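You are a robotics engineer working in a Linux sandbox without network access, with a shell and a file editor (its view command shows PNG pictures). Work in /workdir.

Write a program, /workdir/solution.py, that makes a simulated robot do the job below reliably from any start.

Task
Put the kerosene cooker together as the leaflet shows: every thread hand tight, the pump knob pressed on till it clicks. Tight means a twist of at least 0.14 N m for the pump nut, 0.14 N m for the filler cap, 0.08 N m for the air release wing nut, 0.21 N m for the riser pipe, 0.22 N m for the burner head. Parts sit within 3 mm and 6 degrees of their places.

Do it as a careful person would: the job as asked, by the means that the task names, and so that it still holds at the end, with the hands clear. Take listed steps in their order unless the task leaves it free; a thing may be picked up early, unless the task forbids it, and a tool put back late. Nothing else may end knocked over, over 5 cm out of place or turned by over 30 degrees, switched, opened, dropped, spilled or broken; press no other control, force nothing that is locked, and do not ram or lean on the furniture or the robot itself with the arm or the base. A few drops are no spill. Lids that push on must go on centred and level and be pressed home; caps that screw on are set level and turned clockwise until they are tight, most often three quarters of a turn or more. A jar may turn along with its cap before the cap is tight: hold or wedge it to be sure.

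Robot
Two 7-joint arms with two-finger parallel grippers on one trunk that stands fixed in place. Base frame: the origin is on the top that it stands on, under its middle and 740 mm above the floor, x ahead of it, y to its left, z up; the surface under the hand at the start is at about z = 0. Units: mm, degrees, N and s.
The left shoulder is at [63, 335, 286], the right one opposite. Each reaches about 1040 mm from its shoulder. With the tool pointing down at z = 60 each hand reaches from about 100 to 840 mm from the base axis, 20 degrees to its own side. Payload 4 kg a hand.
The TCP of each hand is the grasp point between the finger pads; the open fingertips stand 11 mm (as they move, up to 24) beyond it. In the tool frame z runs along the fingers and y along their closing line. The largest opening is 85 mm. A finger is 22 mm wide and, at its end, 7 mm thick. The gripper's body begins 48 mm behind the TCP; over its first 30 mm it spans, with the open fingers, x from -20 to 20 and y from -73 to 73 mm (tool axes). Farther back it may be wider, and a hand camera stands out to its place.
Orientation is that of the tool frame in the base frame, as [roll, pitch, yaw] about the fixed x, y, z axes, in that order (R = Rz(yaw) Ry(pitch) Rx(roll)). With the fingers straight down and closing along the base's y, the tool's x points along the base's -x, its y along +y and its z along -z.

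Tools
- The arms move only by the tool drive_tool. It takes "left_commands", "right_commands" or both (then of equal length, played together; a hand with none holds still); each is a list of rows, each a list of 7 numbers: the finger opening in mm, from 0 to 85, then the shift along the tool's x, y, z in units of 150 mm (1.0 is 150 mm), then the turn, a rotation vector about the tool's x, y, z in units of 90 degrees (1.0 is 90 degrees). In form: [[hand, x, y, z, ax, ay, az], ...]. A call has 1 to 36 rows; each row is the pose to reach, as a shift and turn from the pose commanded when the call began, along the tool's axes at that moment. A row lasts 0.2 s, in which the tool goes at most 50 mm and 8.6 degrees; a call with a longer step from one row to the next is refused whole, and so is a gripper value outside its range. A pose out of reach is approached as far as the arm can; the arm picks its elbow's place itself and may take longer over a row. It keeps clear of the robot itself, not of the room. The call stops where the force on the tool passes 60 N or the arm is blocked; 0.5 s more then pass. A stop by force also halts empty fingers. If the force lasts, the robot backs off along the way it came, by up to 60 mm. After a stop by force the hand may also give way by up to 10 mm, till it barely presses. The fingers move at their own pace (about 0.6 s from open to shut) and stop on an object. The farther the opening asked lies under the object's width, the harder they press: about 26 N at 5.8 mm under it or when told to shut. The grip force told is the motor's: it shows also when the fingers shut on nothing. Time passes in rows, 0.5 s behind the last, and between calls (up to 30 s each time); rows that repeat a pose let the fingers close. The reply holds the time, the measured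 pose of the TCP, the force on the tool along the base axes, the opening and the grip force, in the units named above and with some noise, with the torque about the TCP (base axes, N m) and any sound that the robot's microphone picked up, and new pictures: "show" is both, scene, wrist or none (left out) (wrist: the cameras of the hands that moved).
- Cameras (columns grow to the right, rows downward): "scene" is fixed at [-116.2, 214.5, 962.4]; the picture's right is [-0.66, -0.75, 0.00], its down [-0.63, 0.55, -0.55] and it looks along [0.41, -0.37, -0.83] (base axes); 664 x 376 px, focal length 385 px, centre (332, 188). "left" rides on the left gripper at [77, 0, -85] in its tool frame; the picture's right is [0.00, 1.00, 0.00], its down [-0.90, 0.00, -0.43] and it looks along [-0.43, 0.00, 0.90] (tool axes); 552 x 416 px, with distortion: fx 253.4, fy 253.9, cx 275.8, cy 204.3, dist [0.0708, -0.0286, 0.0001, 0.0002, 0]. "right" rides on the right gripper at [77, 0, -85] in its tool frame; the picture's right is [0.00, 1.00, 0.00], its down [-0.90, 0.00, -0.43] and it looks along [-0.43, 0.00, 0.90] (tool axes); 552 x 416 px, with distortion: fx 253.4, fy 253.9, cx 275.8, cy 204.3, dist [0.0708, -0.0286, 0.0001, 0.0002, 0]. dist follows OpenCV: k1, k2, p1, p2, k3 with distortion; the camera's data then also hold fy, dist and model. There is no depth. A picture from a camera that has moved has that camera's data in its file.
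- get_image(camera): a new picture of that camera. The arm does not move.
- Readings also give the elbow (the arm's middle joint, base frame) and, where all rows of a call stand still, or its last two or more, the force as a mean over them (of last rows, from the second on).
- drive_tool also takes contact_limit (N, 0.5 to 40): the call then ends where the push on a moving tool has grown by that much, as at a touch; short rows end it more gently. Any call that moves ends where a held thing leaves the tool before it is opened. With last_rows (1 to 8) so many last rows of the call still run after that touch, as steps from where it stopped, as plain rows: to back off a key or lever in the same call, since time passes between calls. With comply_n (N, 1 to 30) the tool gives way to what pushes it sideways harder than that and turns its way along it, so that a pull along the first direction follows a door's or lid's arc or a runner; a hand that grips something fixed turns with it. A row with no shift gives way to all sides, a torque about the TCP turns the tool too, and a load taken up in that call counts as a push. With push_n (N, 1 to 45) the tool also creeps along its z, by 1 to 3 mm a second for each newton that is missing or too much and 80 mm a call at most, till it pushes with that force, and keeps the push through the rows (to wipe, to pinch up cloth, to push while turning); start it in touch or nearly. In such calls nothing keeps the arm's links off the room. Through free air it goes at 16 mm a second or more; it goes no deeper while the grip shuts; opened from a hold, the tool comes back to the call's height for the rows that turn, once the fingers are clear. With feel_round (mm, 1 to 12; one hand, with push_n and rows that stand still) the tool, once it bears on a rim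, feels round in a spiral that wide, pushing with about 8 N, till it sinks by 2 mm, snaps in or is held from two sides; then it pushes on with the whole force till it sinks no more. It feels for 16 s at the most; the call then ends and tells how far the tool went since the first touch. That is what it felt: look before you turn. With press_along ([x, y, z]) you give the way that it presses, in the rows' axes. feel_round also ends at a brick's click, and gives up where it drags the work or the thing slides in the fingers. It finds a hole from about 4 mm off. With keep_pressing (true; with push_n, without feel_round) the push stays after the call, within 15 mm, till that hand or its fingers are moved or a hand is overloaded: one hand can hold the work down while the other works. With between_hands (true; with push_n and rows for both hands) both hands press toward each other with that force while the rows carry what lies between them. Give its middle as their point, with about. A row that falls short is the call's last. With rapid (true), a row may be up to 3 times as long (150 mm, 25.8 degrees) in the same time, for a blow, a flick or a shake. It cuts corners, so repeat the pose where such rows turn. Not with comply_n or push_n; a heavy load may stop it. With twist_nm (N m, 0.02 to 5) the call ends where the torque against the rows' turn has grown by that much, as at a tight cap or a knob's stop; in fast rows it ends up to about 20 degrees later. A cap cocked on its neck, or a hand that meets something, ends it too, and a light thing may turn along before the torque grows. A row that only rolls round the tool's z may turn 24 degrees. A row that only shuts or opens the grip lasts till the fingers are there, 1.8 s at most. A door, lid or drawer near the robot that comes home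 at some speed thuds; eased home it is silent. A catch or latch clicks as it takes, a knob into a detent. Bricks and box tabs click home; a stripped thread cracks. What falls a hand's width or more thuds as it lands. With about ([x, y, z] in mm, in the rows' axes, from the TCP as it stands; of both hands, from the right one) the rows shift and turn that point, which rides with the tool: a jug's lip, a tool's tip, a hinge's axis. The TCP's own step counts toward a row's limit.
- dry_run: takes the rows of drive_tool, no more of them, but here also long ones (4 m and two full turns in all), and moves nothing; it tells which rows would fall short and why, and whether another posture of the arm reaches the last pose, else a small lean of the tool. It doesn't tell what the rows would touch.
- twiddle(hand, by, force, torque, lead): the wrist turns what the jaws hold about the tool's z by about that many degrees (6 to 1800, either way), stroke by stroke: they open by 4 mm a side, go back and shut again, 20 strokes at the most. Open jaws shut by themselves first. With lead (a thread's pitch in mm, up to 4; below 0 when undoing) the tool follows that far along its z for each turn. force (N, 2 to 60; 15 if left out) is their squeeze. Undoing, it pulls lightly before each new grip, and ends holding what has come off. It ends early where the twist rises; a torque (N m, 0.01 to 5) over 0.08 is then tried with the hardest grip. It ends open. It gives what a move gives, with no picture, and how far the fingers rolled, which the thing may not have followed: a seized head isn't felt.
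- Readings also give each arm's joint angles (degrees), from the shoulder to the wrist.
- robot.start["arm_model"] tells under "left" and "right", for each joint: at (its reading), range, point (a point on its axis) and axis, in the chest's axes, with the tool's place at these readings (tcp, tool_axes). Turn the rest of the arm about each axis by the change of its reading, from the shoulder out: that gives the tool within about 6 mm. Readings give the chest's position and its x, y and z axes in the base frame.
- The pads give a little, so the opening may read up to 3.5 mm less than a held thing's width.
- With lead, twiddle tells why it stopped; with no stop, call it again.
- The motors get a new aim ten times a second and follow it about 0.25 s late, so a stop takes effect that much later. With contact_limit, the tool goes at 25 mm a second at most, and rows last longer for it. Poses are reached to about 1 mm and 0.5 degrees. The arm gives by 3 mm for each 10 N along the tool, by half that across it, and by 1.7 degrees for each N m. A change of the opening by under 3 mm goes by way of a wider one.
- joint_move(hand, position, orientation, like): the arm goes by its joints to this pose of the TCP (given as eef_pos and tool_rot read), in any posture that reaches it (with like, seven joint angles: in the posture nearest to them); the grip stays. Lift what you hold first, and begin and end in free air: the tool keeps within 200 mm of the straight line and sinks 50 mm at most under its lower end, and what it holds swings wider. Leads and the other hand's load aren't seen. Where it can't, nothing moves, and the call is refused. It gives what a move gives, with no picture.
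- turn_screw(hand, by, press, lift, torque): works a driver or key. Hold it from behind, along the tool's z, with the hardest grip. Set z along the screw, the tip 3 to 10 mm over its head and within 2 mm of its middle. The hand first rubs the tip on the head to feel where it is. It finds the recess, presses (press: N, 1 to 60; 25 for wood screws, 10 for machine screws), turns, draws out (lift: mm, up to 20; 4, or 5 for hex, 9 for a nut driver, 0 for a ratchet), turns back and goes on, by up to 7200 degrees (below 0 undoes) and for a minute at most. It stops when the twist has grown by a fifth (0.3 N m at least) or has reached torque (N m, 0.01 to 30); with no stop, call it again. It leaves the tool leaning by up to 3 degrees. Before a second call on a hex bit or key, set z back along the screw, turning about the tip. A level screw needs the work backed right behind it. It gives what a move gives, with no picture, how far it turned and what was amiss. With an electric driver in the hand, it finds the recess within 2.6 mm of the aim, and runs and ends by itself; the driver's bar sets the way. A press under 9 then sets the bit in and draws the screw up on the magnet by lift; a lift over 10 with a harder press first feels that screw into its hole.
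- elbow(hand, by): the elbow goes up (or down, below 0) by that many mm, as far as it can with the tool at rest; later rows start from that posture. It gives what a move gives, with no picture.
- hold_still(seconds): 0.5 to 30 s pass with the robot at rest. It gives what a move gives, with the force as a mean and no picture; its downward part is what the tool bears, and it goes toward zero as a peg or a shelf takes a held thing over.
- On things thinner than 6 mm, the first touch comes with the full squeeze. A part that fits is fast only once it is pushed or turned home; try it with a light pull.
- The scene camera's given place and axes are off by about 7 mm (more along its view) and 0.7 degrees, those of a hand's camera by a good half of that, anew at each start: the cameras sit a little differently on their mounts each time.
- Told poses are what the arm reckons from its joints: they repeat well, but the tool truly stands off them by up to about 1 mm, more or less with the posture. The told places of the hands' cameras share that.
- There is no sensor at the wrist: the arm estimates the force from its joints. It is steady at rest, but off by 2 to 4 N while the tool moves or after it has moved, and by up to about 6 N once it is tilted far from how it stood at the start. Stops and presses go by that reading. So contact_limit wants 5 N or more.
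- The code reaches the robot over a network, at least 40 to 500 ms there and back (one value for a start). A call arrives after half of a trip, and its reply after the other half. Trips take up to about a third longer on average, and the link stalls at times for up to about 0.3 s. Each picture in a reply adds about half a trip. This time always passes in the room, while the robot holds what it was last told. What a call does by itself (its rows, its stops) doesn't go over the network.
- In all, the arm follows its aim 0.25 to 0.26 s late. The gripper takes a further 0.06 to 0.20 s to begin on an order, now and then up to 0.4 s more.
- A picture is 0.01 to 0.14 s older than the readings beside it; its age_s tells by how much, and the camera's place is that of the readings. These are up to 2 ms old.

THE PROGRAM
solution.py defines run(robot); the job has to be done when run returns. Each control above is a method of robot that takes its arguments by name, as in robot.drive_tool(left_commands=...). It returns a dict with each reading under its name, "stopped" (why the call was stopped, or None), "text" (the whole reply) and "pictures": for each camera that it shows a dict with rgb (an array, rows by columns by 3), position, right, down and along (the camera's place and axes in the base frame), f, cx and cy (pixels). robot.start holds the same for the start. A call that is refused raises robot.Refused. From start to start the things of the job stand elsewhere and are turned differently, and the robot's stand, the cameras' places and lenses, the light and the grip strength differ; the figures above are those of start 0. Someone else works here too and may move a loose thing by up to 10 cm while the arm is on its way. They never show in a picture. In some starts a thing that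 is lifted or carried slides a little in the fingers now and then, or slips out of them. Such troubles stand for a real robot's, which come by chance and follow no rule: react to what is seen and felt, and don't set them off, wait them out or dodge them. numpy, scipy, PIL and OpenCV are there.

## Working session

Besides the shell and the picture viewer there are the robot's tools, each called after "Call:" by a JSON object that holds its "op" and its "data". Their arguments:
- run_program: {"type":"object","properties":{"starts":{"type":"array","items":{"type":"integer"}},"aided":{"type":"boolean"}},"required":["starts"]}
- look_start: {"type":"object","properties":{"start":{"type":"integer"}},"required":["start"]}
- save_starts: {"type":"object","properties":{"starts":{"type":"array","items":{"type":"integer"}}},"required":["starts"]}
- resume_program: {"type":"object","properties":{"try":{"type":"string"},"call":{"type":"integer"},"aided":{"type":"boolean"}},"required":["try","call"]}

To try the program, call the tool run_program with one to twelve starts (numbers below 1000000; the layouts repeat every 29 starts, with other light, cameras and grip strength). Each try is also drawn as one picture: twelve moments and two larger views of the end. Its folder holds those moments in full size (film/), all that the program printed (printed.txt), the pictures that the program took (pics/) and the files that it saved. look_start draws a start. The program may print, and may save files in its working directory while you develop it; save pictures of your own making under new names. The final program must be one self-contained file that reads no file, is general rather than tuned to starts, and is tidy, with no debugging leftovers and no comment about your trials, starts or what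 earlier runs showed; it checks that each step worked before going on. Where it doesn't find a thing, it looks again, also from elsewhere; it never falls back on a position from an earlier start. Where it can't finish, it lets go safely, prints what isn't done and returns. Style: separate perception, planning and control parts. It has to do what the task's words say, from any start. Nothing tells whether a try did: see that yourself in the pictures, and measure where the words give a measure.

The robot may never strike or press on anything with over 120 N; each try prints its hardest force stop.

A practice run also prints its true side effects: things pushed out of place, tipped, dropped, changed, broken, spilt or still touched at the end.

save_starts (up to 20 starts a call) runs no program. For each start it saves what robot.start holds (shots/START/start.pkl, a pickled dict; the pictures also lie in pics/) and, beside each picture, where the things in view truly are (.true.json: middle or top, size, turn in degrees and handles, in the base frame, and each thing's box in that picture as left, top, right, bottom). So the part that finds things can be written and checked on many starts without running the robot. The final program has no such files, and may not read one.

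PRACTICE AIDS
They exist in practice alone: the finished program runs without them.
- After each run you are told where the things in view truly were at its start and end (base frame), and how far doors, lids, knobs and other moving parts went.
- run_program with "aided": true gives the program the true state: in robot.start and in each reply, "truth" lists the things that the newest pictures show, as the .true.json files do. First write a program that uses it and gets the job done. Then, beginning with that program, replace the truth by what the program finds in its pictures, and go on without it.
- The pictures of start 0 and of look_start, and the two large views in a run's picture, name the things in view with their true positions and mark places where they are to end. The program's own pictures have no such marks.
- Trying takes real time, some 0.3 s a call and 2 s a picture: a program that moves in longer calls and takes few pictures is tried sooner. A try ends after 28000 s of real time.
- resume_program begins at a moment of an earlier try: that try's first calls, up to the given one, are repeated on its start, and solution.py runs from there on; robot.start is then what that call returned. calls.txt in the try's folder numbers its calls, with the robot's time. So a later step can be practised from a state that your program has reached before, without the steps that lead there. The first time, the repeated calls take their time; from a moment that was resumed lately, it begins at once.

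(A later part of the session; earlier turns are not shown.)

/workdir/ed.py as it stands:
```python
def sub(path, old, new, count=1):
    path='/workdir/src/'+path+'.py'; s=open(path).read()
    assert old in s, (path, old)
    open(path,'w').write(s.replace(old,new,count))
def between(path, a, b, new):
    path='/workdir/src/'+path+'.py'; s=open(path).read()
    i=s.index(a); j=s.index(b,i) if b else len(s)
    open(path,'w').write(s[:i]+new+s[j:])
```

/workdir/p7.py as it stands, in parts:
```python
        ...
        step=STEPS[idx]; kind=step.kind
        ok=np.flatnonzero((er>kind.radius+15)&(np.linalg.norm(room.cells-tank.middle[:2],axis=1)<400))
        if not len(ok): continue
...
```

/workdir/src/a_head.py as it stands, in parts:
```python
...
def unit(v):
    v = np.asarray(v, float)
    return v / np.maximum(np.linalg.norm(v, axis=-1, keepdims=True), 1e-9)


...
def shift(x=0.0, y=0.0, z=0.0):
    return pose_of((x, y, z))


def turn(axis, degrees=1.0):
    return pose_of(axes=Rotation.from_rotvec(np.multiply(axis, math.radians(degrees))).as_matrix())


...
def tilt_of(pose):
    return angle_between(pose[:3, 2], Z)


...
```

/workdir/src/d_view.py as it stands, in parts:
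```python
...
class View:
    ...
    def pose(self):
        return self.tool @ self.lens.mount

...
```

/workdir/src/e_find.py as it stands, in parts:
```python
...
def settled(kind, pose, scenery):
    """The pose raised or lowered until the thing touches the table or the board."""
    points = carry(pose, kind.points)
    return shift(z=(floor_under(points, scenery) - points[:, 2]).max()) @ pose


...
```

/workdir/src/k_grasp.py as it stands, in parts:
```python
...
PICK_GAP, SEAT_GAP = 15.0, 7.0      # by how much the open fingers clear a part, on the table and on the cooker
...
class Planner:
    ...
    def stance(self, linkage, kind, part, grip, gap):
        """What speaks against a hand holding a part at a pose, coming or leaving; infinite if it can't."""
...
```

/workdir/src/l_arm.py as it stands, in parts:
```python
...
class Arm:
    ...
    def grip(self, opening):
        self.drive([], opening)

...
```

```bash
cd /workdir; python - <<'EOF'
from ed import *
between('k_grasp','        for tilt in tilts:\n            slant','        return best\n\n    def choose','''        for tilt in tilts:
            lying = turn(grip.pose[:3, 1], tilt)
            slant = tilt_of(lying @ grip.pose @ turn(X, 180))
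            for (rank, spot), spin in itertools.product(enumerate(spots), range(0, 360, 30)) if slant < 60 else ():
                axes = turn(Z, spin) @ lying
                cost = abs(tilt) / 30 + 0.2 * rank + max(0.0, slant - 35) / 20 + 2 * abs(axes[:2, 2] @ unit(spot - linkage.foot[:2]))
                if cost < best[0]:
                    part = settled(kind, shift(*spot) @ axes @ shift(*-kind.middle), self.room.things)
                    best = min(best, (cost + self.stance(linkage, kind, part, grip, SEAT_GAP), part), key=lambda entry: entry[0])
''')
EOF
sed -i 's/ok=np.flatnonzero((er>kind.radius+15)/ok=np.flatnonzero((er>kind.radius+25)\&(cdist(room.cells,room.feet[:,:2]).min(1)>180)/' p7.py
(python p7.py 3 3,4,9,2 5 > tmp/p7a.txt 2>&1 &); python p7.py 4 0,24,18,21 5 > tmp/p7b.txt 2>&1; sleep 15; cat tmp/p7a.txt tmp/p7b.txt
```

```text
3 ker leg [330. 160.] R9.3^75 pick15 h0 2s
3 plunger [  90. -540.] NONE 1s
3 ing nut [ 420. -270.] NONE 2s
3 ler cap [ 350. -390.] R10.1^-42 pick48 h0>(330,100,t0) L3.1^0 pick0 h0 9s
3 mp knob [ 360. -340.] R7.4^8 pick60 h0 3s
4 ker leg [ 540. -320.] R10.2^90 pick0 h0 2s
4 plunger [190. -40.] L9.5^90 pick3 h0 2s
4 ing nut [ 260. -290.] L11.9^42 pick58 h1>(540,350,t0) L1.8^0 pick0 h0 4s
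4 ler cap [ 470. -190.] L11.0^75 pick15 h0>(540,358,t90) L11.1^-58 pick35 h0>(620,400,t0) L2.6^0 pick0 h0 14s
4 mp knob [ 470. -290.] L8.2^35 pick33 h0>(540,350,t0) L0.3^0 pick0 h0 4s
9 plunger [ 540. -420.] R9.8^90 pick3 h0 1s
9 ing nut [ 680. -390.] R12.4^90 pick10 h1>(610,-454,t100) NONE 4s
9 ler cap [ 480. -460.] R11.0^-50 pick40 h0>(570,-460,t0) R2.6^0 pick0 h0 5s
9 mp knob [490.  40.] R8.8^50 pick18 h0>(400,-380,t0) R0.5^0 pick0 h0 5s
2 plunger [  90. -530.] NONE 0s
2 ing nut [560.  30.] R11.8^-90 pick10 h1>(497,-92,t100) R12.7^-58 pick42 h1>(490,-80,t0) R1.8^0 pick0 h0 5s
2 ler cap [ 100. -530.] R11.5^122 pick32 h0>(78,-640,t90) R34.6^-58 pick32 h0>(480,-450,t0) R3.0^0 pick0 h0 5s
2 mp knob [ 530. -160.] L8.0^8 pick60 h0 3s
0 plunger [510. -70.] R9.7^90 pick3 h0 2s
0 ing nut [ 560. -330.] R11.7^-58 pick42 h1>(610,-460,t0) R1.9^0 pick0 h0 5s
0 ler cap [570. 170.] L9.5^42 pick48 h0>(610,200,t0) L2.6^0 pick0 h0 6s
0 mp knob [260. 250.] L7.6^-35 pick33 h0>(570,250,t0) L0.4^0 pick0 h0 5s
24 plunger [ 410. -120.] R10.4^-90 pick3 h0 3s
24 ing nut [520. 160.] R12.5^90 pick10 h1>(580,-266,t100) R47.4^-58 pick42 h1>(580,-280,t0) R1.8^0 pick0 h0 10s
24 ler cap [310. 470.] L11.2^-75 pick21 h0>(324,503,t90) L10.4^42 pick48 h0>(320,510,t0) L2.7^0 pick0 h0 7s
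24 mp knob [ 420. -100.] L7.4^16 pick52 h0 1s
18 plunger [ 540. -290.] R9.3^90 pick3 h0 1s
18 ing nut [ 350. -810.] R13.3^-90 pick10 h1>(56,-740,t100) R11.6^42 pick58 h1>(70,-740,t0) R1.8^0 pick0 h0 5s
18 ler cap [ 560. -620.] R11.1^-75 pick21 h0>(520,-308,t90) R9.7^35 pick55 h0>(520,-300,t0) R7.0^8 pick8 h0 9s
18 mp knob [310. -70.] L8.6^-35 pick33 h0>(300,-70,t0) R1.0^0 pick0 h0 4s
21 plunger [570. -60.] R9.6^-90 pick3 h0 1s
21 ing nut [ 340. -260.] L12.4^-90 pick10 h1>(470,306,t100) L56.1^42 pick58 h1>(380,320,t0) L2.0^0 pick0 h0 5s
21 ler cap [ 440. -130.] L9.1^35 pick55 h0>(380,280,t0) L2.6^0 pick0 h0 6s
21 mp knob [830. -70.] R13.3^-75 pick16 h0>(574,-90,t68) R7.9^42 pick26 h0>(580,-100,t0) R0.3^0 pick0 h0 6s
```

Call:
{"op": "run_program", "data": {"starts": [0,3,4,9,16,21,1,25,7], "aided": true}}

```text
start 0: the program ran to its end; ended at 2194 s after 986 calls; force stops 0; side effects: ks grate is still touched; picture: runs/019_start0/film.png
truly, at the start (base frame, mm): cooker tank middle [322.0, -141.0, 57.0], turned -102.0 degrees; pump plunger middle [196.0, 39.0, 46.0], turned -82.0 degrees; fibre washer middle [219.0, -337.0, 18.0], turned -90.0 degrees; priming dish middle [482.0, -529.0, 14.0], turned -163.0 degrees; inner burner cap middle [130.0, -153.0, 11.0], turned 62.0 degrees; outer burner cap middle [218.0, -611.0, 15.0], turned 0.0 degrees; cooker leg middle [166.0, 245.0, 106.0], turned -82.0 degrees; cooker leg middle [174.0, 193.0, 106.0], turned -82.0 degrees; cooker leg middle [181.0, 142.0, 106.0], turned -82.0 degrees; cooker leg middle [189.0, 90.0, 106.0], turned -82.0 degrees; pan support middle [403.0, 151.0, 11.0], turned -82.0 degrees; pump nut middle [353.0, -491.0, 16.0], turned 174.0 degrees; pump knob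 middle [311.0, -314.0, 21.0], turned 160.0 degrees; filler cap middle [455.0, -302.0, 17.0], turned 71.0 degrees; air release wing nut middle [235.0, -490.0, 22.0], turned -37.0 degrees; burner head middle [390.0, -597.0, 26.0], turned -139.0 degrees
truly, at the end (base frame, mm): cooker tank middle [317.0, -134.0, 59.0], turned -111.0 degrees; priming dish middle [317.0, -137.0, 148.0], turned -123.0 degrees; inner burner cap middle [316.0, -138.0, 195.0], turned 73.0 degrees; outer burner cap middle [315.0, -138.0, 199.0], turned 100.0 degrees; cooker leg middle [356.0, -226.0, 130.0], turned -129.0 degrees; cooker leg middle [227.0, -177.0, 130.0], turned -113.0 degrees; cooker leg middle [276.0, -48.0, 135.0], turned -111.0 degrees; cooker leg middle [405.0, -97.0, 135.0], turned -111.0 degrees; pan support middle [318.0, -130.0, 238.0], turned -111.0 degrees; pump nut middle [297.0, -186.0, 112.0], turned -7.0 degrees; pump knob middle [297.0, -188.0, 162.0], turned 168.0 degrees; filler cap middle [336.0, -85.0, 99.0], turned -129.0 degrees; air release wing nut middle [264.0, -116.0, 103.0], turned 130.0 degrees; riser pipe middle [316.0, -136.0, 123.0], turned 89.0 degrees; burner head middle [316.0, -138.0, 171.0], turned -4.0 degrees; chutney cup middle [419.0, 503.0, 16.0], turned -90.0 degrees
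fibre washer: done
pump plunger: done
air release wing nut: done
filler cap: done
pump nut: done
pump knob: done
riser pipe: done
priming dish: done
burner head: done
inner burner cap: done
outer burner cap: done
cooker leg: done
cooker leg: done
cooker leg: done
cooker leg: done
pan support: it doesn't go on
pan support: it doesn't go on
pan support: it doesn't go on
pan support: it doesn't go on
pan support: it can't be lined up
pan support: the right arm can't reach the place
pan support: the right arm can't reach the place
pan support: the right arm can't reach the place
pan support: the right arm can't reach the place
pan support: the right arm can't reach the place
Stopped: the pan support could not be mounted. Not done: pan support.
while standing clear: the right arm can't reach the place

start 3: the program ran to its end; ended at 1919 s after 779 calls; force stops 0; side effects: none; picture: runs/019_start3/film.png
truly, at the start (base frame, mm): cooker tank middle [151.0, -162.0, 57.0], turned -11.0 degrees; fibre washer middle [219.0, -337.0, 18.0], turned -90.0 degrees; priming dish middle [235.0, -394.0, 15.0], turned -4.0 degrees; inner burner cap middle [277.0, -581.0, 13.0], turned 1.0 degrees; outer burner cap middle [390.0, -509.0, 23.0], turned 119.0 degrees; cooker leg middle [120.0, 203.0, 106.0], turned -80.0 degrees; cooker leg middle [129.0, 152.0, 106.0], turned -80.0 degrees; cooker leg middle [137.0, 101.0, 106.0], turned -80.0 degrees; cooker leg middle [146.0, 49.0, 106.0], turned -80.0 degrees; pan support middle [417.0, -20.0, 11.0], turned 169.0 degrees; pump nut middle [433.0, -610.0, 8.0], turned 153.0 degrees; pump knob middle [320.0, -240.0, 13.0], turned -47.0 degrees; filler cap middle [476.0, -212.0, 9.0], turned -23.0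 degrees; air release wing nut middle [265.0, -622.0, 14.0], turned 99.0 degrees; riser pipe middle [319.0, -476.0, 40.0], turned 172.0 degrees; burner head middle [502.0, -333.0, 26.0], turned 133.0 degrees
truly, at the end (base frame, mm): cooker tank middle [146.0, -156.0, 57.0], turned -17.0 degrees; priming dish middle [146.0, -156.0, 145.0], turned 39.0 degrees; cooker leg middle [192.0, -242.0, 130.0], turned -98.0 degrees; cooker leg middle [60.0, -201.0, 130.0], turned -53.0 degrees; cooker leg middle [101.0, -70.0, 130.0], turned -67.0 degrees; pan support middle [146.0, -156.0, 227.0], turned 162.0 degrees; pump nut middle [198.0, -172.0, 112.0], turned -15.0 degrees; pump knob middle [198.0, -172.0, 162.0], turned -65.0 degrees; filler cap middle [95.0, -140.0, 95.0], turned 56.0 degrees; air release wing nut middle [130.0, -210.0, 100.0], turned -26.0 degrees; riser pipe middle [146.0, -156.0, 120.0], turned -53.0 degrees; chutney cup middle [419.0, 503.0, 16.0], turned -90.0 degrees; pickle cup middle [419.0, 590.0, 16.0], turned -90.0 degrees; chutney cup middle [332.0, 503.0, 16.0], turned -90.0 degrees; pickle cup middle [332.0, 590.0, 16.0], turned -90.0 degrees; spoon rest middle [500.0, 475.0, 7.0], turned -90.0 degrees
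fibre washer: done
pump plunger: done
air release wing nut: done
filler cap: done
pump nut: done
pump knob: done
riser pipe: it slipped out of the fingers
riser pipe: it slipped out of the fingers
riser pipe: done
priming dish: the left arm has no free way
priming dish: the left arm has no free way
priming dish: the left arm has no free way
priming dish: the left arm has no free way
priming dish: the left arm has no free way
priming dish: the left arm has no free way
priming dish: the left arm has no free way
priming dish: it slipped out of the fingers
priming dish: done
burner head: done
inner burner cap: it isn't where it was seen
inner burner cap: it isn't where it was seen
inner burner cap: done
outer burner cap: done
cooker leg: done
cooker leg: done
cooker leg: done
cooker leg: done
pan support: done

start 4: the program ran to its end; ended at 2125 s after 772 calls; force stops 0; side effects: none; picture: runs/019_start4/film.png
truly, at the start (base frame, mm): cooker tank middle [404.0, 20.0, 57.0], turned 166.0 degrees; fibre washer middle [219.0, -237.0, 18.0], turned -90.0 degrees; priming dish middle [308.0, -156.0, 7.0], turned 43.0 degrees; inner burner cap middle [370.0, -392.0, 19.0], turned 36.0 degrees; outer burner cap middle [343.0, -538.0, 15.0], turned 162.0 degrees; cooker leg middle [195.0, 326.0, 106.0], turned -89.0 degrees; cooker leg middle [196.0, 274.0, 106.0], turned -89.0 degrees; cooker leg middle [197.0, 222.0, 106.0], turned -89.0 degrees; cooker leg middle [198.0, 170.0, 106.0], turned -89.0 degrees; pan support middle [385.0, 268.0, 11.0], turned -93.0 degrees; pump nut middle [141.0, -528.0, 8.0], turned 131.0 degrees; pump knob middle [393.0, -511.0, 13.0], turned -37.0 degrees; air release wing nut middle [233.0, -107.0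, 14.0], turned 25.0 degrees; riser pipe middle [416.0, -139.0, 32.0], turned 147.0 degrees; burner head middle [354.0, -310.0, 34.0], turned 40.0 degrees; cooker leaflet middle [695.0, 40.0, 133.0], turned -82.0 degrees
truly, at the end (base frame, mm): cooker tank middle [405.0, 31.0, 57.0], turned 164.0 degrees; pump plunger middle [353.0, 46.0, 118.0], turned -88.0 degrees; priming dish middle [405.0, 30.0, 145.0], turned 91.0 degrees; outer burner cap middle [406.0, 31.0, 196.0], turned -124.0 degrees; cooker leg middle [320.0, -16.0, 130.0], turned -135.0 degrees; cooker leg middle [490.0, 78.0, 130.0], turned -135.0 degrees; cooker leg middle [358.0, 116.0, 130.0], turned -107.0 degrees; cooker leg middle [452.0, -54.0, 130.0], turned -135.0 degrees; pan support middle [405.0, 31.0, 227.0], turned -106.0 degrees; pump nut middle [353.0, 46.0, 112.0], turned -26.0 degrees; pump knob middle [353.0, 46.0, 162.0], turned -64.0 degrees; filler cap middle [457.0, 16.0, 95.0], turned -70.0 degrees; riser pipe middle [405.0, 31.0, 120.0], turned -136.0 degrees; burner head middle [405.0, 31.0, 168.0], turned -153.0 degrees; parts board middle [330.0, -325.0, 8.0], turned -90.0 degrees; pickle cup middle [245.0, 690.0, 16.0], turned -90.0 degrees
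fibre washer: done
pump plunger: done
air release wing nut: it slipped out of the fingers
air release wing nut: done
filler cap: done
pump nut: done
pump knob: done
riser pipe: done
priming dish: done
burner head: done
inner burner cap: the pictures of it don't agree
inner burner cap: the pictures of it don't agree
inner burner cap: the pictures of it don't agree
inner burner cap: it isn't where it was seen
inner burner cap: the pictures of it don't agree
inner burner cap: the pictures of it don't agree
inner burner cap: the pictures of it don't agree
inner burner cap: the pictures of it don't agree
inner burner cap: done
outer burner cap: done
cooker leg: done
cooker leg: done
cooker leg: done
cooker leg: it slipped out of the fingers
cooker leg: done
pan support: done

start 9: the program ran to its end; ended at 2408 s after 771 calls; force stops 0; side effects: none; picture: runs/019_start9/film.png
truly, at the start (base frame, mm): cooker tank middle [414.0, -119.0, 57.0], turned -87.0 degrees; pump plunger middle [137.0, 14.0, 46.0], turned -80.0 degrees; fibre washer middle [219.0, -337.0, 18.0], turned -90.0 degrees; inner burner cap middle [543.0, -597.0, 11.0], turned 136.0 degrees; outer burner cap middle [579.0, -313.0, 15.0], turned 176.0 degrees; cooker leg middle [100.0, 219.0, 106.0], turned -80.0 degrees; cooker leg middle [109.0, 168.0, 106.0], turned -80.0 degrees; cooker leg middle [118.0, 117.0, 106.0], turned -80.0 degrees; cooker leg middle [128.0, 65.0, 106.0], turned -80.0 degrees; pan support middle [344.0, 164.0, 11.0], turned 98.0 degrees; pump nut middle [272.0, -204.0, 8.0], turned 141.0 degrees; pump knob middle [380.0, -609.0, 13.0], turned -164.0 degrees; filler cap middle [170.0, -273.0, 9.0], turned -178.0 degrees; air release wing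 nut middle [226.0, -191.0, 14.0], turned -92.0 degrees; riser pipe middle [361.0, -537.0, 40.0], turned 24.0 degrees; burner head middle [504.0, -311.0, 20.0], turned -86.0 degrees
truly, at the end (base frame, mm): cooker tank middle [420.0, -196.0, 57.0], turned -91.0 degrees; pump plunger middle [419.0, -250.0, 118.0], turned -119.0 degrees; priming dish middle [421.0, -197.0, 145.0], turned -12.0 degrees; outer burner cap middle [421.0, -196.0, 196.0], turned -172.0 degrees; cooker leg middle [350.0, -263.0, 130.0], turned 128.0 degrees; cooker leg middle [354.0, -126.0, 130.0], turned -109.0 degrees; cooker leg middle [487.0, -267.0, 130.0], turned -156.0 degrees; cooker leg middle [491.0, -129.0, 130.0], turned -106.0 degrees; pan support middle [288.0, -87.0, 48.0], turned 71.0 degrees; pump nut middle [419.0, -250.0, 112.0], turned -132.0 degrees; pump knob middle [275.0, -426.0, 23.0], turned 88.0 degrees; filler cap middle [422.0, -142.0, 95.0], turned -110.0 degrees; air release wing nut middle [364.0, -195.0, 100.0], turned 12.0 degrees; riser pipe middle [420.0, -196.0, 120.0], turned 179.0 degrees; burner head middle [420.0, -196.0, 168.0], turned 41.0 degrees; cup lid middle [419.0, 329.0, 10.0], turned -90.0 degrees
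fibre washer: done
pump plunger: done
air release wing nut: done
filler cap: done
pump nut: done
pump knob: done
riser pipe: done
priming dish: done
burner head: done
inner burner cap: done
outer burner cap: done
cooker leg: done
cooker leg: it slipped out of the fingers
cooker leg: done
cooker leg: done
cooker leg: it isn't where it was seen
cooker leg: done
pan support: it slipped out of the fingers
pan support: it isn't where it was seen
Stopped: the pan support is nowhere to be seen. Not done: pan support.

start 16: the program ran to its end; ended at 1187 s after 386 calls; force stops 0; side effects: none; picture: runs/019_start16/film.png
truly, at the start (base frame, mm): cooker tank middle [318.0, -112.0, 57.0], turned 4.0 degrees; fibre washer middle [207.0, -280.0, 18.0], turned -90.0 degrees; priming dish middle [381.0, -457.0, 15.0], turned -162.0 degrees; inner burner cap middle [160.0, -293.0, 16.0], turned -92.0 degrees; outer burner cap middle [303.0, -522.0, 19.0], turned -36.0 degrees; cooker leg middle [167.0, 237.0, 106.0], turned -99.0 degrees; cooker leg middle [159.0, 186.0, 106.0], turned -99.0 degrees; cooker leg middle [151.0, 135.0, 106.0], turned -99.0 degrees; cooker leg middle [142.0, 83.0, 106.0], turned -99.0 degrees; pan support middle [431.0, 192.0, 11.0], turned -87.0 degrees; pump nut middle [515.0, -557.0, 8.0], turned -100.0 degrees; pump knob middle [535.0, -352.0, 13.0], turned -17.0 degrees; filler cap middle [433.0, -323.0, 17.0], turned 81.0 degrees; air release wing nut middle [537.0, -284.0, 14.0], turned -71.0 degrees; riser pipe middle [287.0, -244.0, 40.0], turned -18.0 degrees; burner head middle [582.0, -459.0, 26.0], turned -126.0 degrees
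truly, at the end (base frame, mm): cooker tank middle [322.0, -110.0, 57.0], turned -2.0 degrees; pump plunger middle [376.0, -112.0, 118.0], turned 167.0 degrees; priming dish middle [321.0, -110.0, 145.0], turned -115.0 degrees; inner burner cap middle [159.0, -293.0, 16.0], turned -92.0 degrees; outer burner cap middle [303.0, -522.0, 19.0], turned -36.0 degrees; cooker leg middle [167.0, 237.0, 106.0], turned -99.0 degrees; cooker leg middle [159.0, 186.0, 106.0], turned -99.0 degrees; cooker leg middle [151.0, 135.0, 106.0], turned -99.0 degrees; cooker leg middle [142.0, 83.0, 106.0], turned -99.0 degrees; pan support middle [431.0, 192.0, 11.0], turned -87.0 degrees; pump nut middle [376.0, -112.0, 112.0], turned 78.0 degrees; pump knob middle [376.0, -112.0, 162.0], turned 25.0 degrees; filler cap middle [268.0, -108.0, 95.0], turned -106.0 degrees; air release wing nut middle [320.0, -166.0, 100.0], turned 119.0 degrees; riser pipe middle [322.0, -110.0, 120.0], turned 89.0 degrees; burner head middle [322.0, -110.0, 168.0], turned 62.0 degrees
fibre washer: done
pump plunger: done
air release wing nut: done
filler cap: done
pump nut: done
pump knob: done
riser pipe: done
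priming dish: done
burner head: done
inner burner cap: the right arm has no free way
inner burner cap: the right arm has no free way
inner burner cap: the right arm has no free way
inner burner cap: the right arm has no free way
inner burner cap: the right arm has no free way
inner burner cap: the right arm has no free way
inner burner cap: the right arm has no free way
inner burner cap: the right arm has no free way
inner burner cap: the right arm has no free way
inner burner cap: the right arm has no free way
Stopped: the inner burner cap could not be mounted. Not done: inner burner cap, outer burner cap, cooker leg, cooker leg, cooker leg, cooker leg, pan support.

start 21: the program ran to its end; ended at 1316 s after 514 calls; force stops 0; side effects: none; picture: runs/019_start21/film.png
truly, at the start (base frame, mm): cooker tank middle [479.0, 94.0, 57.0], turned 166.0 degrees; pump plunger middle [587.0, 243.0, 46.0], turned -174.0 degrees; fibre washer middle [313.0, 131.0, 18.0], turned 180.0 degrees; priming dish middle [186.0, 109.0, 15.0], turned 13.0 degrees; inner burner cap middle [278.0, 215.0, 11.0], turned 93.0 degrees; outer burner cap middle [481.0, -68.0, 15.0], turned 6.0 degrees; cooker leg middle [794.0, 264.0, 106.0], turned -174.0 degrees; cooker leg middle [742.0, 259.0, 106.0], turned -174.0 degrees; cooker leg middle [690.0, 254.0, 106.0], turned -174.0 degrees; cooker leg middle [639.0, 248.0, 106.0], turned -174.0 degrees; pan support middle [751.0, -2.0, 11.0], turned -83.0 degrees; pump nut middle [107.0, -33.0, 16.0], turned -16.0 degrees; pump knob middle [239.0, 316.0, 13.0], turned 12.0 degrees; filler cap middle [235.0, -86.0, 17.0], turned 12.0 degrees; air release wing nut middle [137.0, 27.0, 22.0], turned -38.0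 degrees; riser pipe middle [299.0, 68.0, 40.0], turned 65.0 degrees
truly, at the end (base frame, mm): cooker tank middle [479.0, 96.0, 57.0], turned 166.0 degrees; priming dish middle [479.0, 96.0, 145.0], turned -56.0 degrees; outer burner cap middle [479.0, 96.0, 196.0], turned 6.0 degrees; cooker leg middle [429.0, 179.0, 130.0], turned 157.0 degrees; cooker leg middle [562.0, 146.0, 130.0], turned 173.0 degrees; cooker leg middle [529.0, 13.0, 130.0], turned 157.0 degrees; cooker leg middle [396.0, 46.0, 130.0], turned 149.0 degrees; pan support middle [479.0, 96.0, 227.0], turned -14.0 degrees; pump nut middle [427.0, 109.0, 112.0], turned 144.0 degrees; pump knob middle [427.0, 109.0, 162.0], turned -16.0 degrees; filler cap middle [532.0, 83.0, 95.0], turned 158.0 degrees; air release wing nut middle [493.0, 150.0, 100.0], turned 66.0 degrees; burner head middle [479.0, 96.0, 168.0], turned -85.0 degrees; parts board middle [225.0, 20.0, 8.0], turned -180.0 degrees; cooker leaflet middle [612.0, -296.0, 133.0], turned -169.0 degrees
fibre washer: done
pump plunger: done
air release wing nut: done
filler cap: done
pump nut: it isn't where it was seen
pump nut: done
pump knob: done
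riser pipe: done
priming dish: done
burner head: done
inner burner cap: done
outer burner cap: done
cooker leg: done
cooker leg: done
cooker leg: done
cooker leg: done
pan support: done

start 1: the program ran to its end; ended at 965 s after 230 calls; force stops 0; side effects: none; picture: runs/019_start1/film.png
truly, at the start (base frame, mm): cooker tank middle [348.0, -130.0, 57.0], turned 8.0 degrees; fibre washer middle [219.0, -337.0, 18.0], turned -90.0 degrees; priming dish middle [421.0, -297.0, 15.0], turned -158.0 degrees; inner burner cap middle [278.0, -386.0, 19.0], turned -179.0 degrees; outer burner cap middle [315.0, -624.0, 15.0], turned 178.0 degrees; cooker leg middle [129.0, 178.0, 106.0], turned -74.0 degrees; cooker leg middle [143.0, 128.0, 106.0], turned -74.0 degrees; cooker leg middle [157.0, 78.0, 106.0], turned -74.0 degrees; cooker leg middle [171.0, 28.0, 106.0], turned -74.0 degrees; pan support middle [393.0, 141.0, 11.0], turned -172.0 degrees; pump nut middle [201.0, -573.0, 12.0], turned 38.0 degrees; pump knob middle [435.0, -623.0, 13.0], turned 108.0 degrees; filler cap middle [81.0, -174.0, 9.0], turned -109.0 degrees; riser pipe middle [524.0, -484.0, 32.0], turned -114.0 degrees; burner head middle [540.0, -303.0, 26.0], turned 114.0 degrees; parts board middle [330.0, -425.0, 8.0], turned -90.0 degrees
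truly, at the end (base frame, mm): cooker tank middle [348.0, -130.0, 57.0], turned 8.0 degrees; pump plunger middle [401.0, -122.0, 118.0], turned -96.0 degrees; fibre washer middle [348.0, -130.0, 88.0], turned -141.0 degrees; priming dish middle [421.0, -297.0, 15.0], turned -158.0 degrees; inner burner cap middle [278.0, -386.0, 19.0], turned -179.0 degrees; outer burner cap middle [315.0, -624.0, 15.0], turned 178.0 degrees; cooker leg middle [129.0, 178.0, 106.0], turned -74.0 degrees; cooker leg middle [143.0, 128.0, 106.0], turned -74.0 degrees; cooker leg middle [157.0, 78.0, 106.0], turned -74.0 degrees; cooker leg middle [171.0, 28.0, 106.0], turned -74.0 degrees; pan support middle [393.0, 141.0, 11.0], turned -172.0 degrees; pump nut middle [201.0, -573.0, 12.0], turned 38.0 degrees; pump knob middle [435.0, -623.0, 13.0], turned 108.0 degrees; filler cap middle [81.0, -174.0, 9.0], turned -109.0 degrees; air release wing nut middle [171.0, -146.0, 14.0], turned -174.0 degrees; riser pipe middle [524.0, -484.0, 32.0], turned -114.0 degrees
fibre washer: done
pump plunger: done
air release wing nut: it isn't where it was seen
air release wing nut: it isn't where it was seen
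Stopped: the air release wing nut is nowhere to be seen. Not done: air release wing nut, filler cap, pump nut, pump knob, riser pipe, priming dish, burner head, inner burner cap, outer burner cap, cooker leg, cooker leg, cooker leg, cooker leg, pan support.

start 25: the program ran to its end; ended at 1965 s after 721 calls; force stops 0; side effects: none; picture: runs/019_start25/film.png
truly, at the start (base frame, mm): cooker tank middle [356.0, -442.0, 57.0], turned 77.0 degrees; pump plunger middle [169.0, -303.0, 46.0], turned -86.0 degrees; fibre washer middle [258.0, -684.0, 18.0], turned -90.0 degrees; priming dish middle [501.0, -787.0, 15.0], turned -177.0 degrees; inner burner cap middle [430.0, -775.0, 19.0], turned 84.0 degrees; outer burner cap middle [49.0, -640.0, 15.0], turned 34.0 degrees; cooker leg middle [153.0, -95.0, 106.0], turned -86.0 degrees; cooker leg middle [157.0, -147.0, 106.0], turned -86.0 degrees; cooker leg middle [161.0, -199.0, 106.0], turned -86.0 degrees; cooker leg middle [165.0, -251.0, 106.0], turned -86.0 degrees; pan support middle [406.0, -148.0, 11.0], turned 18.0 degrees; pump nut middle [488.0, -644.0, 16.0], turned -28.0 degrees; pump knob middle [277.0, -590.0, 13.0], turned -109.0 degrees; filler cap middle [420.0, -641.0, 17.0], turned -39.0 degrees; air release wing nut middle [294.0, -759.0, 22.0], turned -45.0 degrees; riser pipe middle [504.0, -401.0, 32.0], turned -54.0 degrees
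truly, at the end (base frame, mm): cooker tank middle [357.0, -442.0, 57.0], turned 76.0 degrees; pump plunger middle [370.0, -390.0, 118.0], turned -33.0 degrees; fibre washer middle [358.0, -442.0, 87.0], turned -104.0 degrees; priming dish middle [357.0, -442.0, 145.0], turned 154.0 degrees; inner burner cap middle [358.0, -442.0, 192.0], turned 110.0 degrees; outer burner cap middle [357.0, -442.0, 196.0], turned 43.0 degrees; cooker leg middle [440.0, -392.0, 130.0], turned -176.0 degrees; cooker leg middle [308.0, -359.0, 130.0], turned -161.0 degrees; cooker leg middle [407.0, -525.0, 130.0], turned -159.0 degrees; cooker leg middle [275.0, -493.0, 130.0], turned -172.0 degrees; pan support middle [350.0, -441.0, 186.0], turned -14.0 degrees; pump nut middle [370.0, -390.0, 112.0], turned 108.0 degrees; pump knob middle [370.0, -390.0, 162.0], turned -66.0 degrees; filler cap middle [344.0, -495.0, 95.0], turned 66.0 degrees; air release wing nut middle [412.0, -456.0, 100.0], turned 66.0 degrees; riser pipe middle [357.0, -442.0, 120.0], turned -111.0 degrees
fibre washer: done
pump plunger: it isn't where it was seen
pump plunger: it isn't where it was seen
pump plunger: it doesn't go on
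pump plunger: done
air release wing nut: done
filler cap: done
pump nut: done
pump knob: done
riser pipe: done
priming dish: done
burner head: done
inner burner cap: it isn't where it was seen
inner burner cap: done
outer burner cap: done
cooker leg: done
cooker leg: done
cooker leg: done
cooker leg: done
pan support: done

start 7: the program ran to its end; ended at 2635 s after 700 calls; force stops 0; side effects: none; picture: runs/019_start7/film.png
truly, at the start (base frame, mm): cooker tank middle [380.0, -275.0, 57.0], turned 85.0 degrees; fibre washer middle [169.0, -487.0, 18.0], turned -90.0 degrees; priming dish middle [-15.0, -627.0, 7.0], turned 176.0 degrees; inner burner cap middle [106.0, -575.0, 13.0], turned -98.0 degrees; outer burner cap middle [46.0, -454.0, 15.0], turned -142.0 degrees; cooker leg middle [110.0, 84.0, 106.0], turned -93.0 degrees; cooker leg middle [107.0, 33.0, 106.0], turned -93.0 degrees; cooker leg middle [104.0, -19.0, 106.0], turned -93.0 degrees; cooker leg middle [101.0, -71.0, 106.0], turned -93.0 degrees; pan support middle [397.0, -1.0, 11.0], turned 95.0 degrees; pump nut middle [397.0, -420.0, 8.0], turned 5.0 degrees; pump knob middle [309.0, -669.0, 21.0], turned 144.0 degrees; filler cap middle [358.0, -648.0, 17.0], turned -178.0 degrees; air release wing nut middle [316.0, -502.0, 22.0], turned 66.0 degrees; riser pipe middle [258.0, -780.0, 32.0], turned 129.0 degrees; burner head middle [386.0, -794.0, 26.0], turned -64.0 degrees
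truly, at the end (base frame, mm): cooker tank middle [380.0, -275.0, 57.0], turned 82.0 degrees; pump plunger middle [387.0, -221.0, 118.0], turned -112.0 degrees; priming dish middle [379.0, -275.0, 145.0], turned -33.0 degrees; inner burner cap middle [30.0, -640.0, 14.0], turned -90.0 degrees; outer burner cap middle [46.0, -454.0, 15.0], turned -142.0 degrees; cooker leg middle [110.0, 84.0, 106.0], turned -93.0 degrees; cooker leg middle [107.0, 33.0, 106.0], turned -93.0 degrees; cooker leg middle [104.0, -19.0, 106.0], turned -93.0 degrees; cooker leg middle [101.0, -71.0, 106.0], turned -93.0 degrees; pan support middle [397.0, -1.0, 11.0], turned 95.0 degrees; pump nut middle [387.0, -221.0, 112.0], turned -133.0 degrees; pump knob middle [387.0, -221.0, 162.0], turned -132.0 degrees; filler cap middle [372.0, -328.0, 95.0], turned -36.0 degrees; air release wing nut middle [435.0, -282.0, 100.0], turned -86.0 degrees; riser pipe middle [380.0, -275.0, 120.0], turned 115.0 degrees; burner head middle [380.0, -275.0, 168.0], turned 61.0 degrees
fibre washer: done
pump plunger: done
air release wing nut: done
filler cap: done
pump nut: done
pump knob: done
riser pipe: done
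priming dish: done
burner head: done
inner burner cap: it isn't where it was seen
inner burner cap: it isn't where it was seen
inner burner cap: it isn't where it was seen
inner burner cap: it isn't where it was seen
inner burner cap: it isn't where it was seen
inner burner cap: it isn't where it was seen
inner burner cap: it isn't where it was seen
inner burner cap: it isn't where it was seen
watchdog
```

```bash
cd /workdir; pkill mon.sh; sort -k2 -n tmp/mon.txt | tail -2; for s in 0 3 4 9 16 21 1 25 7; do head -1 runs/019_start$s/log.txt; tail -1 runs/019_start$s/log.txt; done; sed -n '/== pan/,$p' runs/019_start0/log.txt | cut -c1-210 | head -70
```

```text
   0.0 #0 pid 8024 /workdir/runs/019_start0 19:14:46
2193.4 #986 END cpu 298 20:32:40
   0.0 #0 pid 8033 /workdir/runs/019_start3 19:14:47
1919.4 #779 END cpu 227 20:10:14
   0.0 #0 pid 8068 /workdir/runs/019_start4 19:15:12
2124.9 #772 END cpu 388 20:12:42
   0.0 #0 pid 8056 /workdir/runs/019_start9 19:15:11
2407.7 #771 END cpu 262 20:18:47
   0.0 #0 pid 8036 /workdir/runs/019_start16 19:14:47
1186.3 #386 END cpu 139 19:49:07
   0.0 #0 pid 8048 /workdir/runs/019_start21 19:15:08
1316.3 #514 END cpu 142 19:54:04
   0.0 #0 pid 8028 /workdir/runs/019_start1 19:14:46
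 964.7 #230 END cpu 215 19:37:58
   0.0 #0 pid 8085 /workdir/runs/019_start25 19:15:31
1965.4 #721 END cpu 235 20:10:29
   0.0 #0 pid 8072 /workdir/runs/019_start7 19:15:12
2634.8 #700 END cpu 768 20:23:40
1517.7 #635 == pan support cpu 186 mem 366 20:01:41
1517.7 #635   plan ('R', np.float64(0.7), 'lean 0', None) 0.3s
1525.3 #638   went right [395.3 206.3 152.1] 2 tres 0.0 [58. 52. -1. 54.  1. 74. 40.]
1526.1 #639   find_again v127 n support q0.59 n783 [403.2 150.2  10.8] t0.0 moved [ 0.2 -0.7 -0.2] [([403.0, 151.0, 11.0], 0)] 0.1s
1528.4 #641   find_again v128 n support q0.58 n1521 [403.3 149.9  10.9] t0.0 moved [ 0.2 -0.3  0. ] [([403.0, 151.0, 11.0], 0)] 0.2s
1531.4 #642   probe 10 False left 0.8 part  [-0.9, 1.2, 0.5]
1534.0 #644   lifted 3.8 23.1 [-56.1  -0.   32.8]
1541.0 #646   went right [333.  -83.3 286.9] 2 tres 0.0 [ 44.  10.   2. 100.  -0.  71.  30.]
1541.8 #647   find_in_hand v129 q0.21 n633 d[ 0.   0.1 -0. ] r[-0. -0. -0.] at [ 315.3 -136.4  265.3] [([317.0, -131.0, 242.0], 24)] 1.2s
1541.8 #647   find_cooker v129 q0.58 n491 d[ 0.1 -0.7 -0. ] at [ 315.7 -137.2    0. ] -108.7 [([316.0, -137.0, 57.0], 0, -108.0)] 0.6s
1545.7 #649   find_in_hand v130 q0.20 n633 d[0.1 0.1 0. ] r[-0.  0.  0.] at [ 316.  -137.9  247.2] [([318.0, -132.0, 222.0], 26)] 1.0s
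1545.7 #649   find_cooker v130 q0.58 n482 d[ 0.1 -0.1  0. ] at [ 315.8 -137.3    0. ] -108.3 [([316.0, -137.0, 57.0], 0, -108.0)] 0.5s
1550.1 #651   probe 6 True left 12.9 part [ 315.9 -135.9  223.2] [-0.7, 1.8, -1.4]
1553.7 #654   probe 6 True left 16.5 part [ 315.  -137.8  226.3] [1.6, 4.0, -2.2]
1556.8 #657   probe 6 True left 16.2 part [ 316.7 -135.4  227.1] [0.7, 0.1, -2.1]
1559.9 #660   probe 6 True left 19.0 part [ 315.1 -139.5  229.1] [-0.3, 3.1, -2.0]
1563.0 #663   probe 6 True left 17.8 part [ 317.4 -133.5  228.4] [-0.7, 0.0, -2.7]
1566.2 #666   went right [333.3 -84.1 286.8] 2 tres 0.0 [ 42.  10.   0. 100.  -0.  71.  30.]
1567.0 #667   find_in_hand v131 q0.20 n633 d[0.1 0.1 0. ] r[0. 0. 0.] at [ 316.2 -136.4  265. ] [([318.0, -130.0, 239.0], 26)] 1.2s
1567.0 #667   find_cooker v131 q0.58 n485 d[ 0.1  0.1 -0. ] at [ 315.8 -137.2    0. ] -108.7 [([316.0, -137.0, 57.0], 0, -108.0)] 0.6s
1571.0 #669   find_in_hand v132 q0.19 n633 d[ 0.1  0.1 -0.1] r[-0.  0. -0.] at [ 315.6 -137.3  246.7] [([318.0, -131.0, 221.0], 26)] 1.2s
1571.0 #669   find_cooker v132 q0.56 n460 d[ 0.1 -0.1 -0. ] at [ 315.9 -137.3    0. ] -108.3 [([316.0, -137.0, 57.0], 0, -108.0)] 0.4s
1575.4 #671   probe 6 True left 14.4 part [ 316.4 -136.7  225.1] [1.6, 0.9, -2.0]
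1578.5 #674   probe 6 True left 18.3 part [ 315.3 -138.4  228.7] [2.1, 1.6, -1.8]
1582.1 #677   probe 6 True left 15.2 part [ 316.3 -136.3  225.3] [0.2, -1.5, -0.7]
1585.2 #680   probe 6 True left 20.6 part [ 315.  -139.9  230.1] [1.0, 2.1, -2.0]
1588.3 #683   probe 6 True left 18.3 part [ 317.1 -134.8  228.8] [-1.0, 0.5, -1.5]
1591.4 #686   went right [333.5 -84.1 286.8] 2 tres 0.0 [41. 10. -1. 99.  0. 71. 29.]
1592.2 #687   find_in_hand v133 q0.19 n633 d[0.  0.1 0. ] r[-0.  0.  0.] at [ 315.7 -137.2  266. ] [([318.0, -131.0, 238.0], 26)] 1.2s
1592.2 #687   find_cooker v133 q0.57 n510 d[-0.   0.3 -0. ] at [ 315.9 -137.1    0. ] -108.7 [([316.0, -137.0, 57.0], 0, -108.0)] 0.6s
1596.0 #689   find_in_hand v134 q0.20 n633 d[ 0.   0.1 -0. ] r[-0.  0.  0.] at [ 316.7 -137.5  246.5] [([319.0, -131.0, 219.0], 26)] 1.0s
1596.0 #689   find_cooker v134 q0.57 n465 d[ 0.1 -0.3  0. ] at [ 316.  -137.4    0. ] -108.5 [([316.0, -137.0, 57.0], 0, -108.0)] 0.6s
1600.5 #691   probe 6 True left 14.4 part [ 316.  -136.5  224.4] [0.4, 1.4, -1.1]
1617.7 #692   felt [335.7 -82.2 255.3] {'stopped': None, "right joints allow a turn about the tool's z of": [270.0, -210.0], 'the right tool went since the first touch': [1.8, 1.0, -1.8]}
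1618.9 #693   probe 6 True left 14.9 part [ 316.4 -136.3  224.8] [-2.2, 1.7, 0.6]
1622.3 #696   went right [333.8 -84.2 286.8] 2 tres 0.0 [39. 10. -4. 99.  1. 71. 29.]
1623.1 #697   find_in_hand v135 q0.19 n633 d[ 0.1  0.1 -0. ] r[-0.  0.  0.] at [ 315.9 -137.4  265. ] [([318.0, -130.0, 238.0], 27)] 1.2s
1623.1 #697   find_cooker v135 q0.56 n512 d[-0.6  0.9 -0. ] at [ 315.4 -136.4    0. ] -108.7 [([315.0, -136.0, 57.0], 0, -109.0)] 0.6s
1627.0 #699   find_in_hand v136 q0.19 n633 d[ 0.1 -0.  -0. ] r[0. 0. 0.] at [ 315.9 -135.8  246.6] [([318.0, -129.0, 219.0], 27)] 1.2s
1627.0 #699   find_cooker v136 q0.58 n448 d[-0.  -0.2  0. ] at [ 315.3 -136.6    0. ] -108.6 [([315.0, -136.0, 57.0], 0, -109.0)] 0.6s
1631.6 #701   probe 6 True left 14.6 part [ 315.3 -135.8  224.6] [-1.0, 2.6, -1.7]
1648.0 #702 STOPPED right stopped in row 2 (right hand): it sank and bears again, or is held from two sides; the commanded pose is now the measured one [333.6 -82.6 255.6] [-2.7, 0.0, -0.1]
1648.0 #702   felt [333.6 -82.6 255.6] {'stopped': 'stopped in row 2 (right hand): it sank and bears again, or is held from two sides; the commanded pose is now the measured one', "right joints allow a turn abo
1649.3 #703   probe 6 True left 14.0 part [ 316.4 -136.5  224. ] [-2.1, -0.1, -0.8]
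1650.5 #704 SETBACK it doesn't go on None insert<mount
1659.3 #707   went right [395.5 205.4  77.7] 3 tres 0.0 [57. 56. -2. 59.  1. 65. 39.]
1660.8 #708   find_in_hand v137 q0.39 n660 d[2.7 0.2 9.8] r[-0.   8.8 -0. ] at [402.7 150.4  45.3] [([402.0, 152.0, 38.0], 15)] 1.1s
1665.1 #710   probe 6 True left 8.5 part [404.1 150.1   1.4] [0.6, 2.0, 0.8]
1667.4 #712   plan ('R', np.float64(0.7), 'lean 0', None) 0.3s
1669.9 #714   went right [395.5 205.3 152. ] 1 tres 0.0 [57. 51. -2. 55.  2. 73. 39.]
1670.7 #715   find_again v138 n support q0.58 n785 [404.4 149.4  10.7] t0.0 moved [ 1.1 -0.5 -0.2] [([404.0, 150.0, 11.0], 0)] 0.1s
1673.0 #717   find_again v139 n support q0.58 n1530 [404.4 149.3  10.8] t0.0 moved [-0.  -0.1  0.1] [([404.0, 150.0, 11.0], 0)] 0.2s
1675.9 #718   probe 10 False left 1.0 part  [0.4, 2.6, 0.9]
1678.5 #720   lifted 3.8 23.0 [-56.5  -0.   32.2]
1686.8 #722   went right [333.4 -83.1 286.2] 2 tres 0.0 [ 42.  10.   1. 100.  -0.  70.  30.]
1687.6 #723   find_in_hand v140 q0.19 n631 d[0.1 0.1 0. ] r[ 0.  0. -0.] at [ 315.9 -136.2  264.9] [([318.0, -129.0, 238.0], 27)] 1.1s
1687.6 #723   find_cooker v140 q0.57 n486 d[ 0.2 -0.3 -0. ] at [ 315.6 -136.9    0. ] -108.7 [([315.0, -136.0, 57.0], 0, -109.0)] 0.6s
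1691.4 #725   find_in_hand v141 q0.19 n631 d[0.1 0.1 0. ] r[-0.  0.  0.] at [ 314.8 -137.6  247.9] [([317.0, -130.0, 219.0], 29)] 1.2s
1691.4 #725   find_cooker v141 q0.59 n499 d[0.2 0.2 0. ] at [ 315.8 -136.7    0. ] -108.5 [([315.0, -136.0, 57.0], 0, -109.0)] 0.6s
1696.1 #727   probe 6 True left 14.6 part [ 316.  -135.9  222.9] [-0.3, 0.4, -0.8]
1700.0 #730   probe 6 True left 13.0 part [ 316.  -136.   223.5] [1.4, 2.4, -1.3]
1703.2 #733   probe 6 True left 16.8 part [ 316.7 -135.2  227.1] [0.3, 0.7, -2.1]
1706.3 #736   probe 6 True left 19.1 part [ 315.3 -138.8  229.2] [-0.4, 1.9, -0.4]
1709.2 #739   probe 6 True left 19.0 part [ 317.5 -132.8  229.3] [-1.0, -0.9, -2.3]
1712.4 #742   went right [333.6 -83.1 286.2] 2 tres 0.0 [ 41.  10.  -1. 100.   0.  70.  29.]
1713.2 #743   find_in_hand v142 q0.20 n631 d[ 0.   0.1 -0. ] r[-0.  0.  0.] at [ 316.1 -136.   264.7] [([318.0, -130.0, 238.0], 26)] 1.2s
1713.2 #743   find_cooker v142 q0.58 n479 d[ 0.1 -0.3 -0. ] at [ 315.9 -137.     0. ] -109.0 [([315.0, -136.0, 57.0], 0, -109.0)] 0.6s
1717.1 #745   find_in_hand v143 q0.20 n631 d[ 0.1 -0.  -0. ] r[0. 0. 0.] at [ 315.7 -137.   246.5] [([318.0, -131.0, 219.0], 26)] 1.1s
1717.1 #745   find_cooker v143 q0.58 n463 d[-0.3  0.1  0. ] at [ 315.6 -136.9    0. ] -108.7 [([315.0, -136.0, 57.0], 0, -109.0)] 0.6s
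1721.6 #747   probe 6 True left 15.1 part [ 315.8 -136.1  225.4] [2.0, 1.4, -1.9]sort: cannot read: tmp/mon.txt: No such file or directory
```

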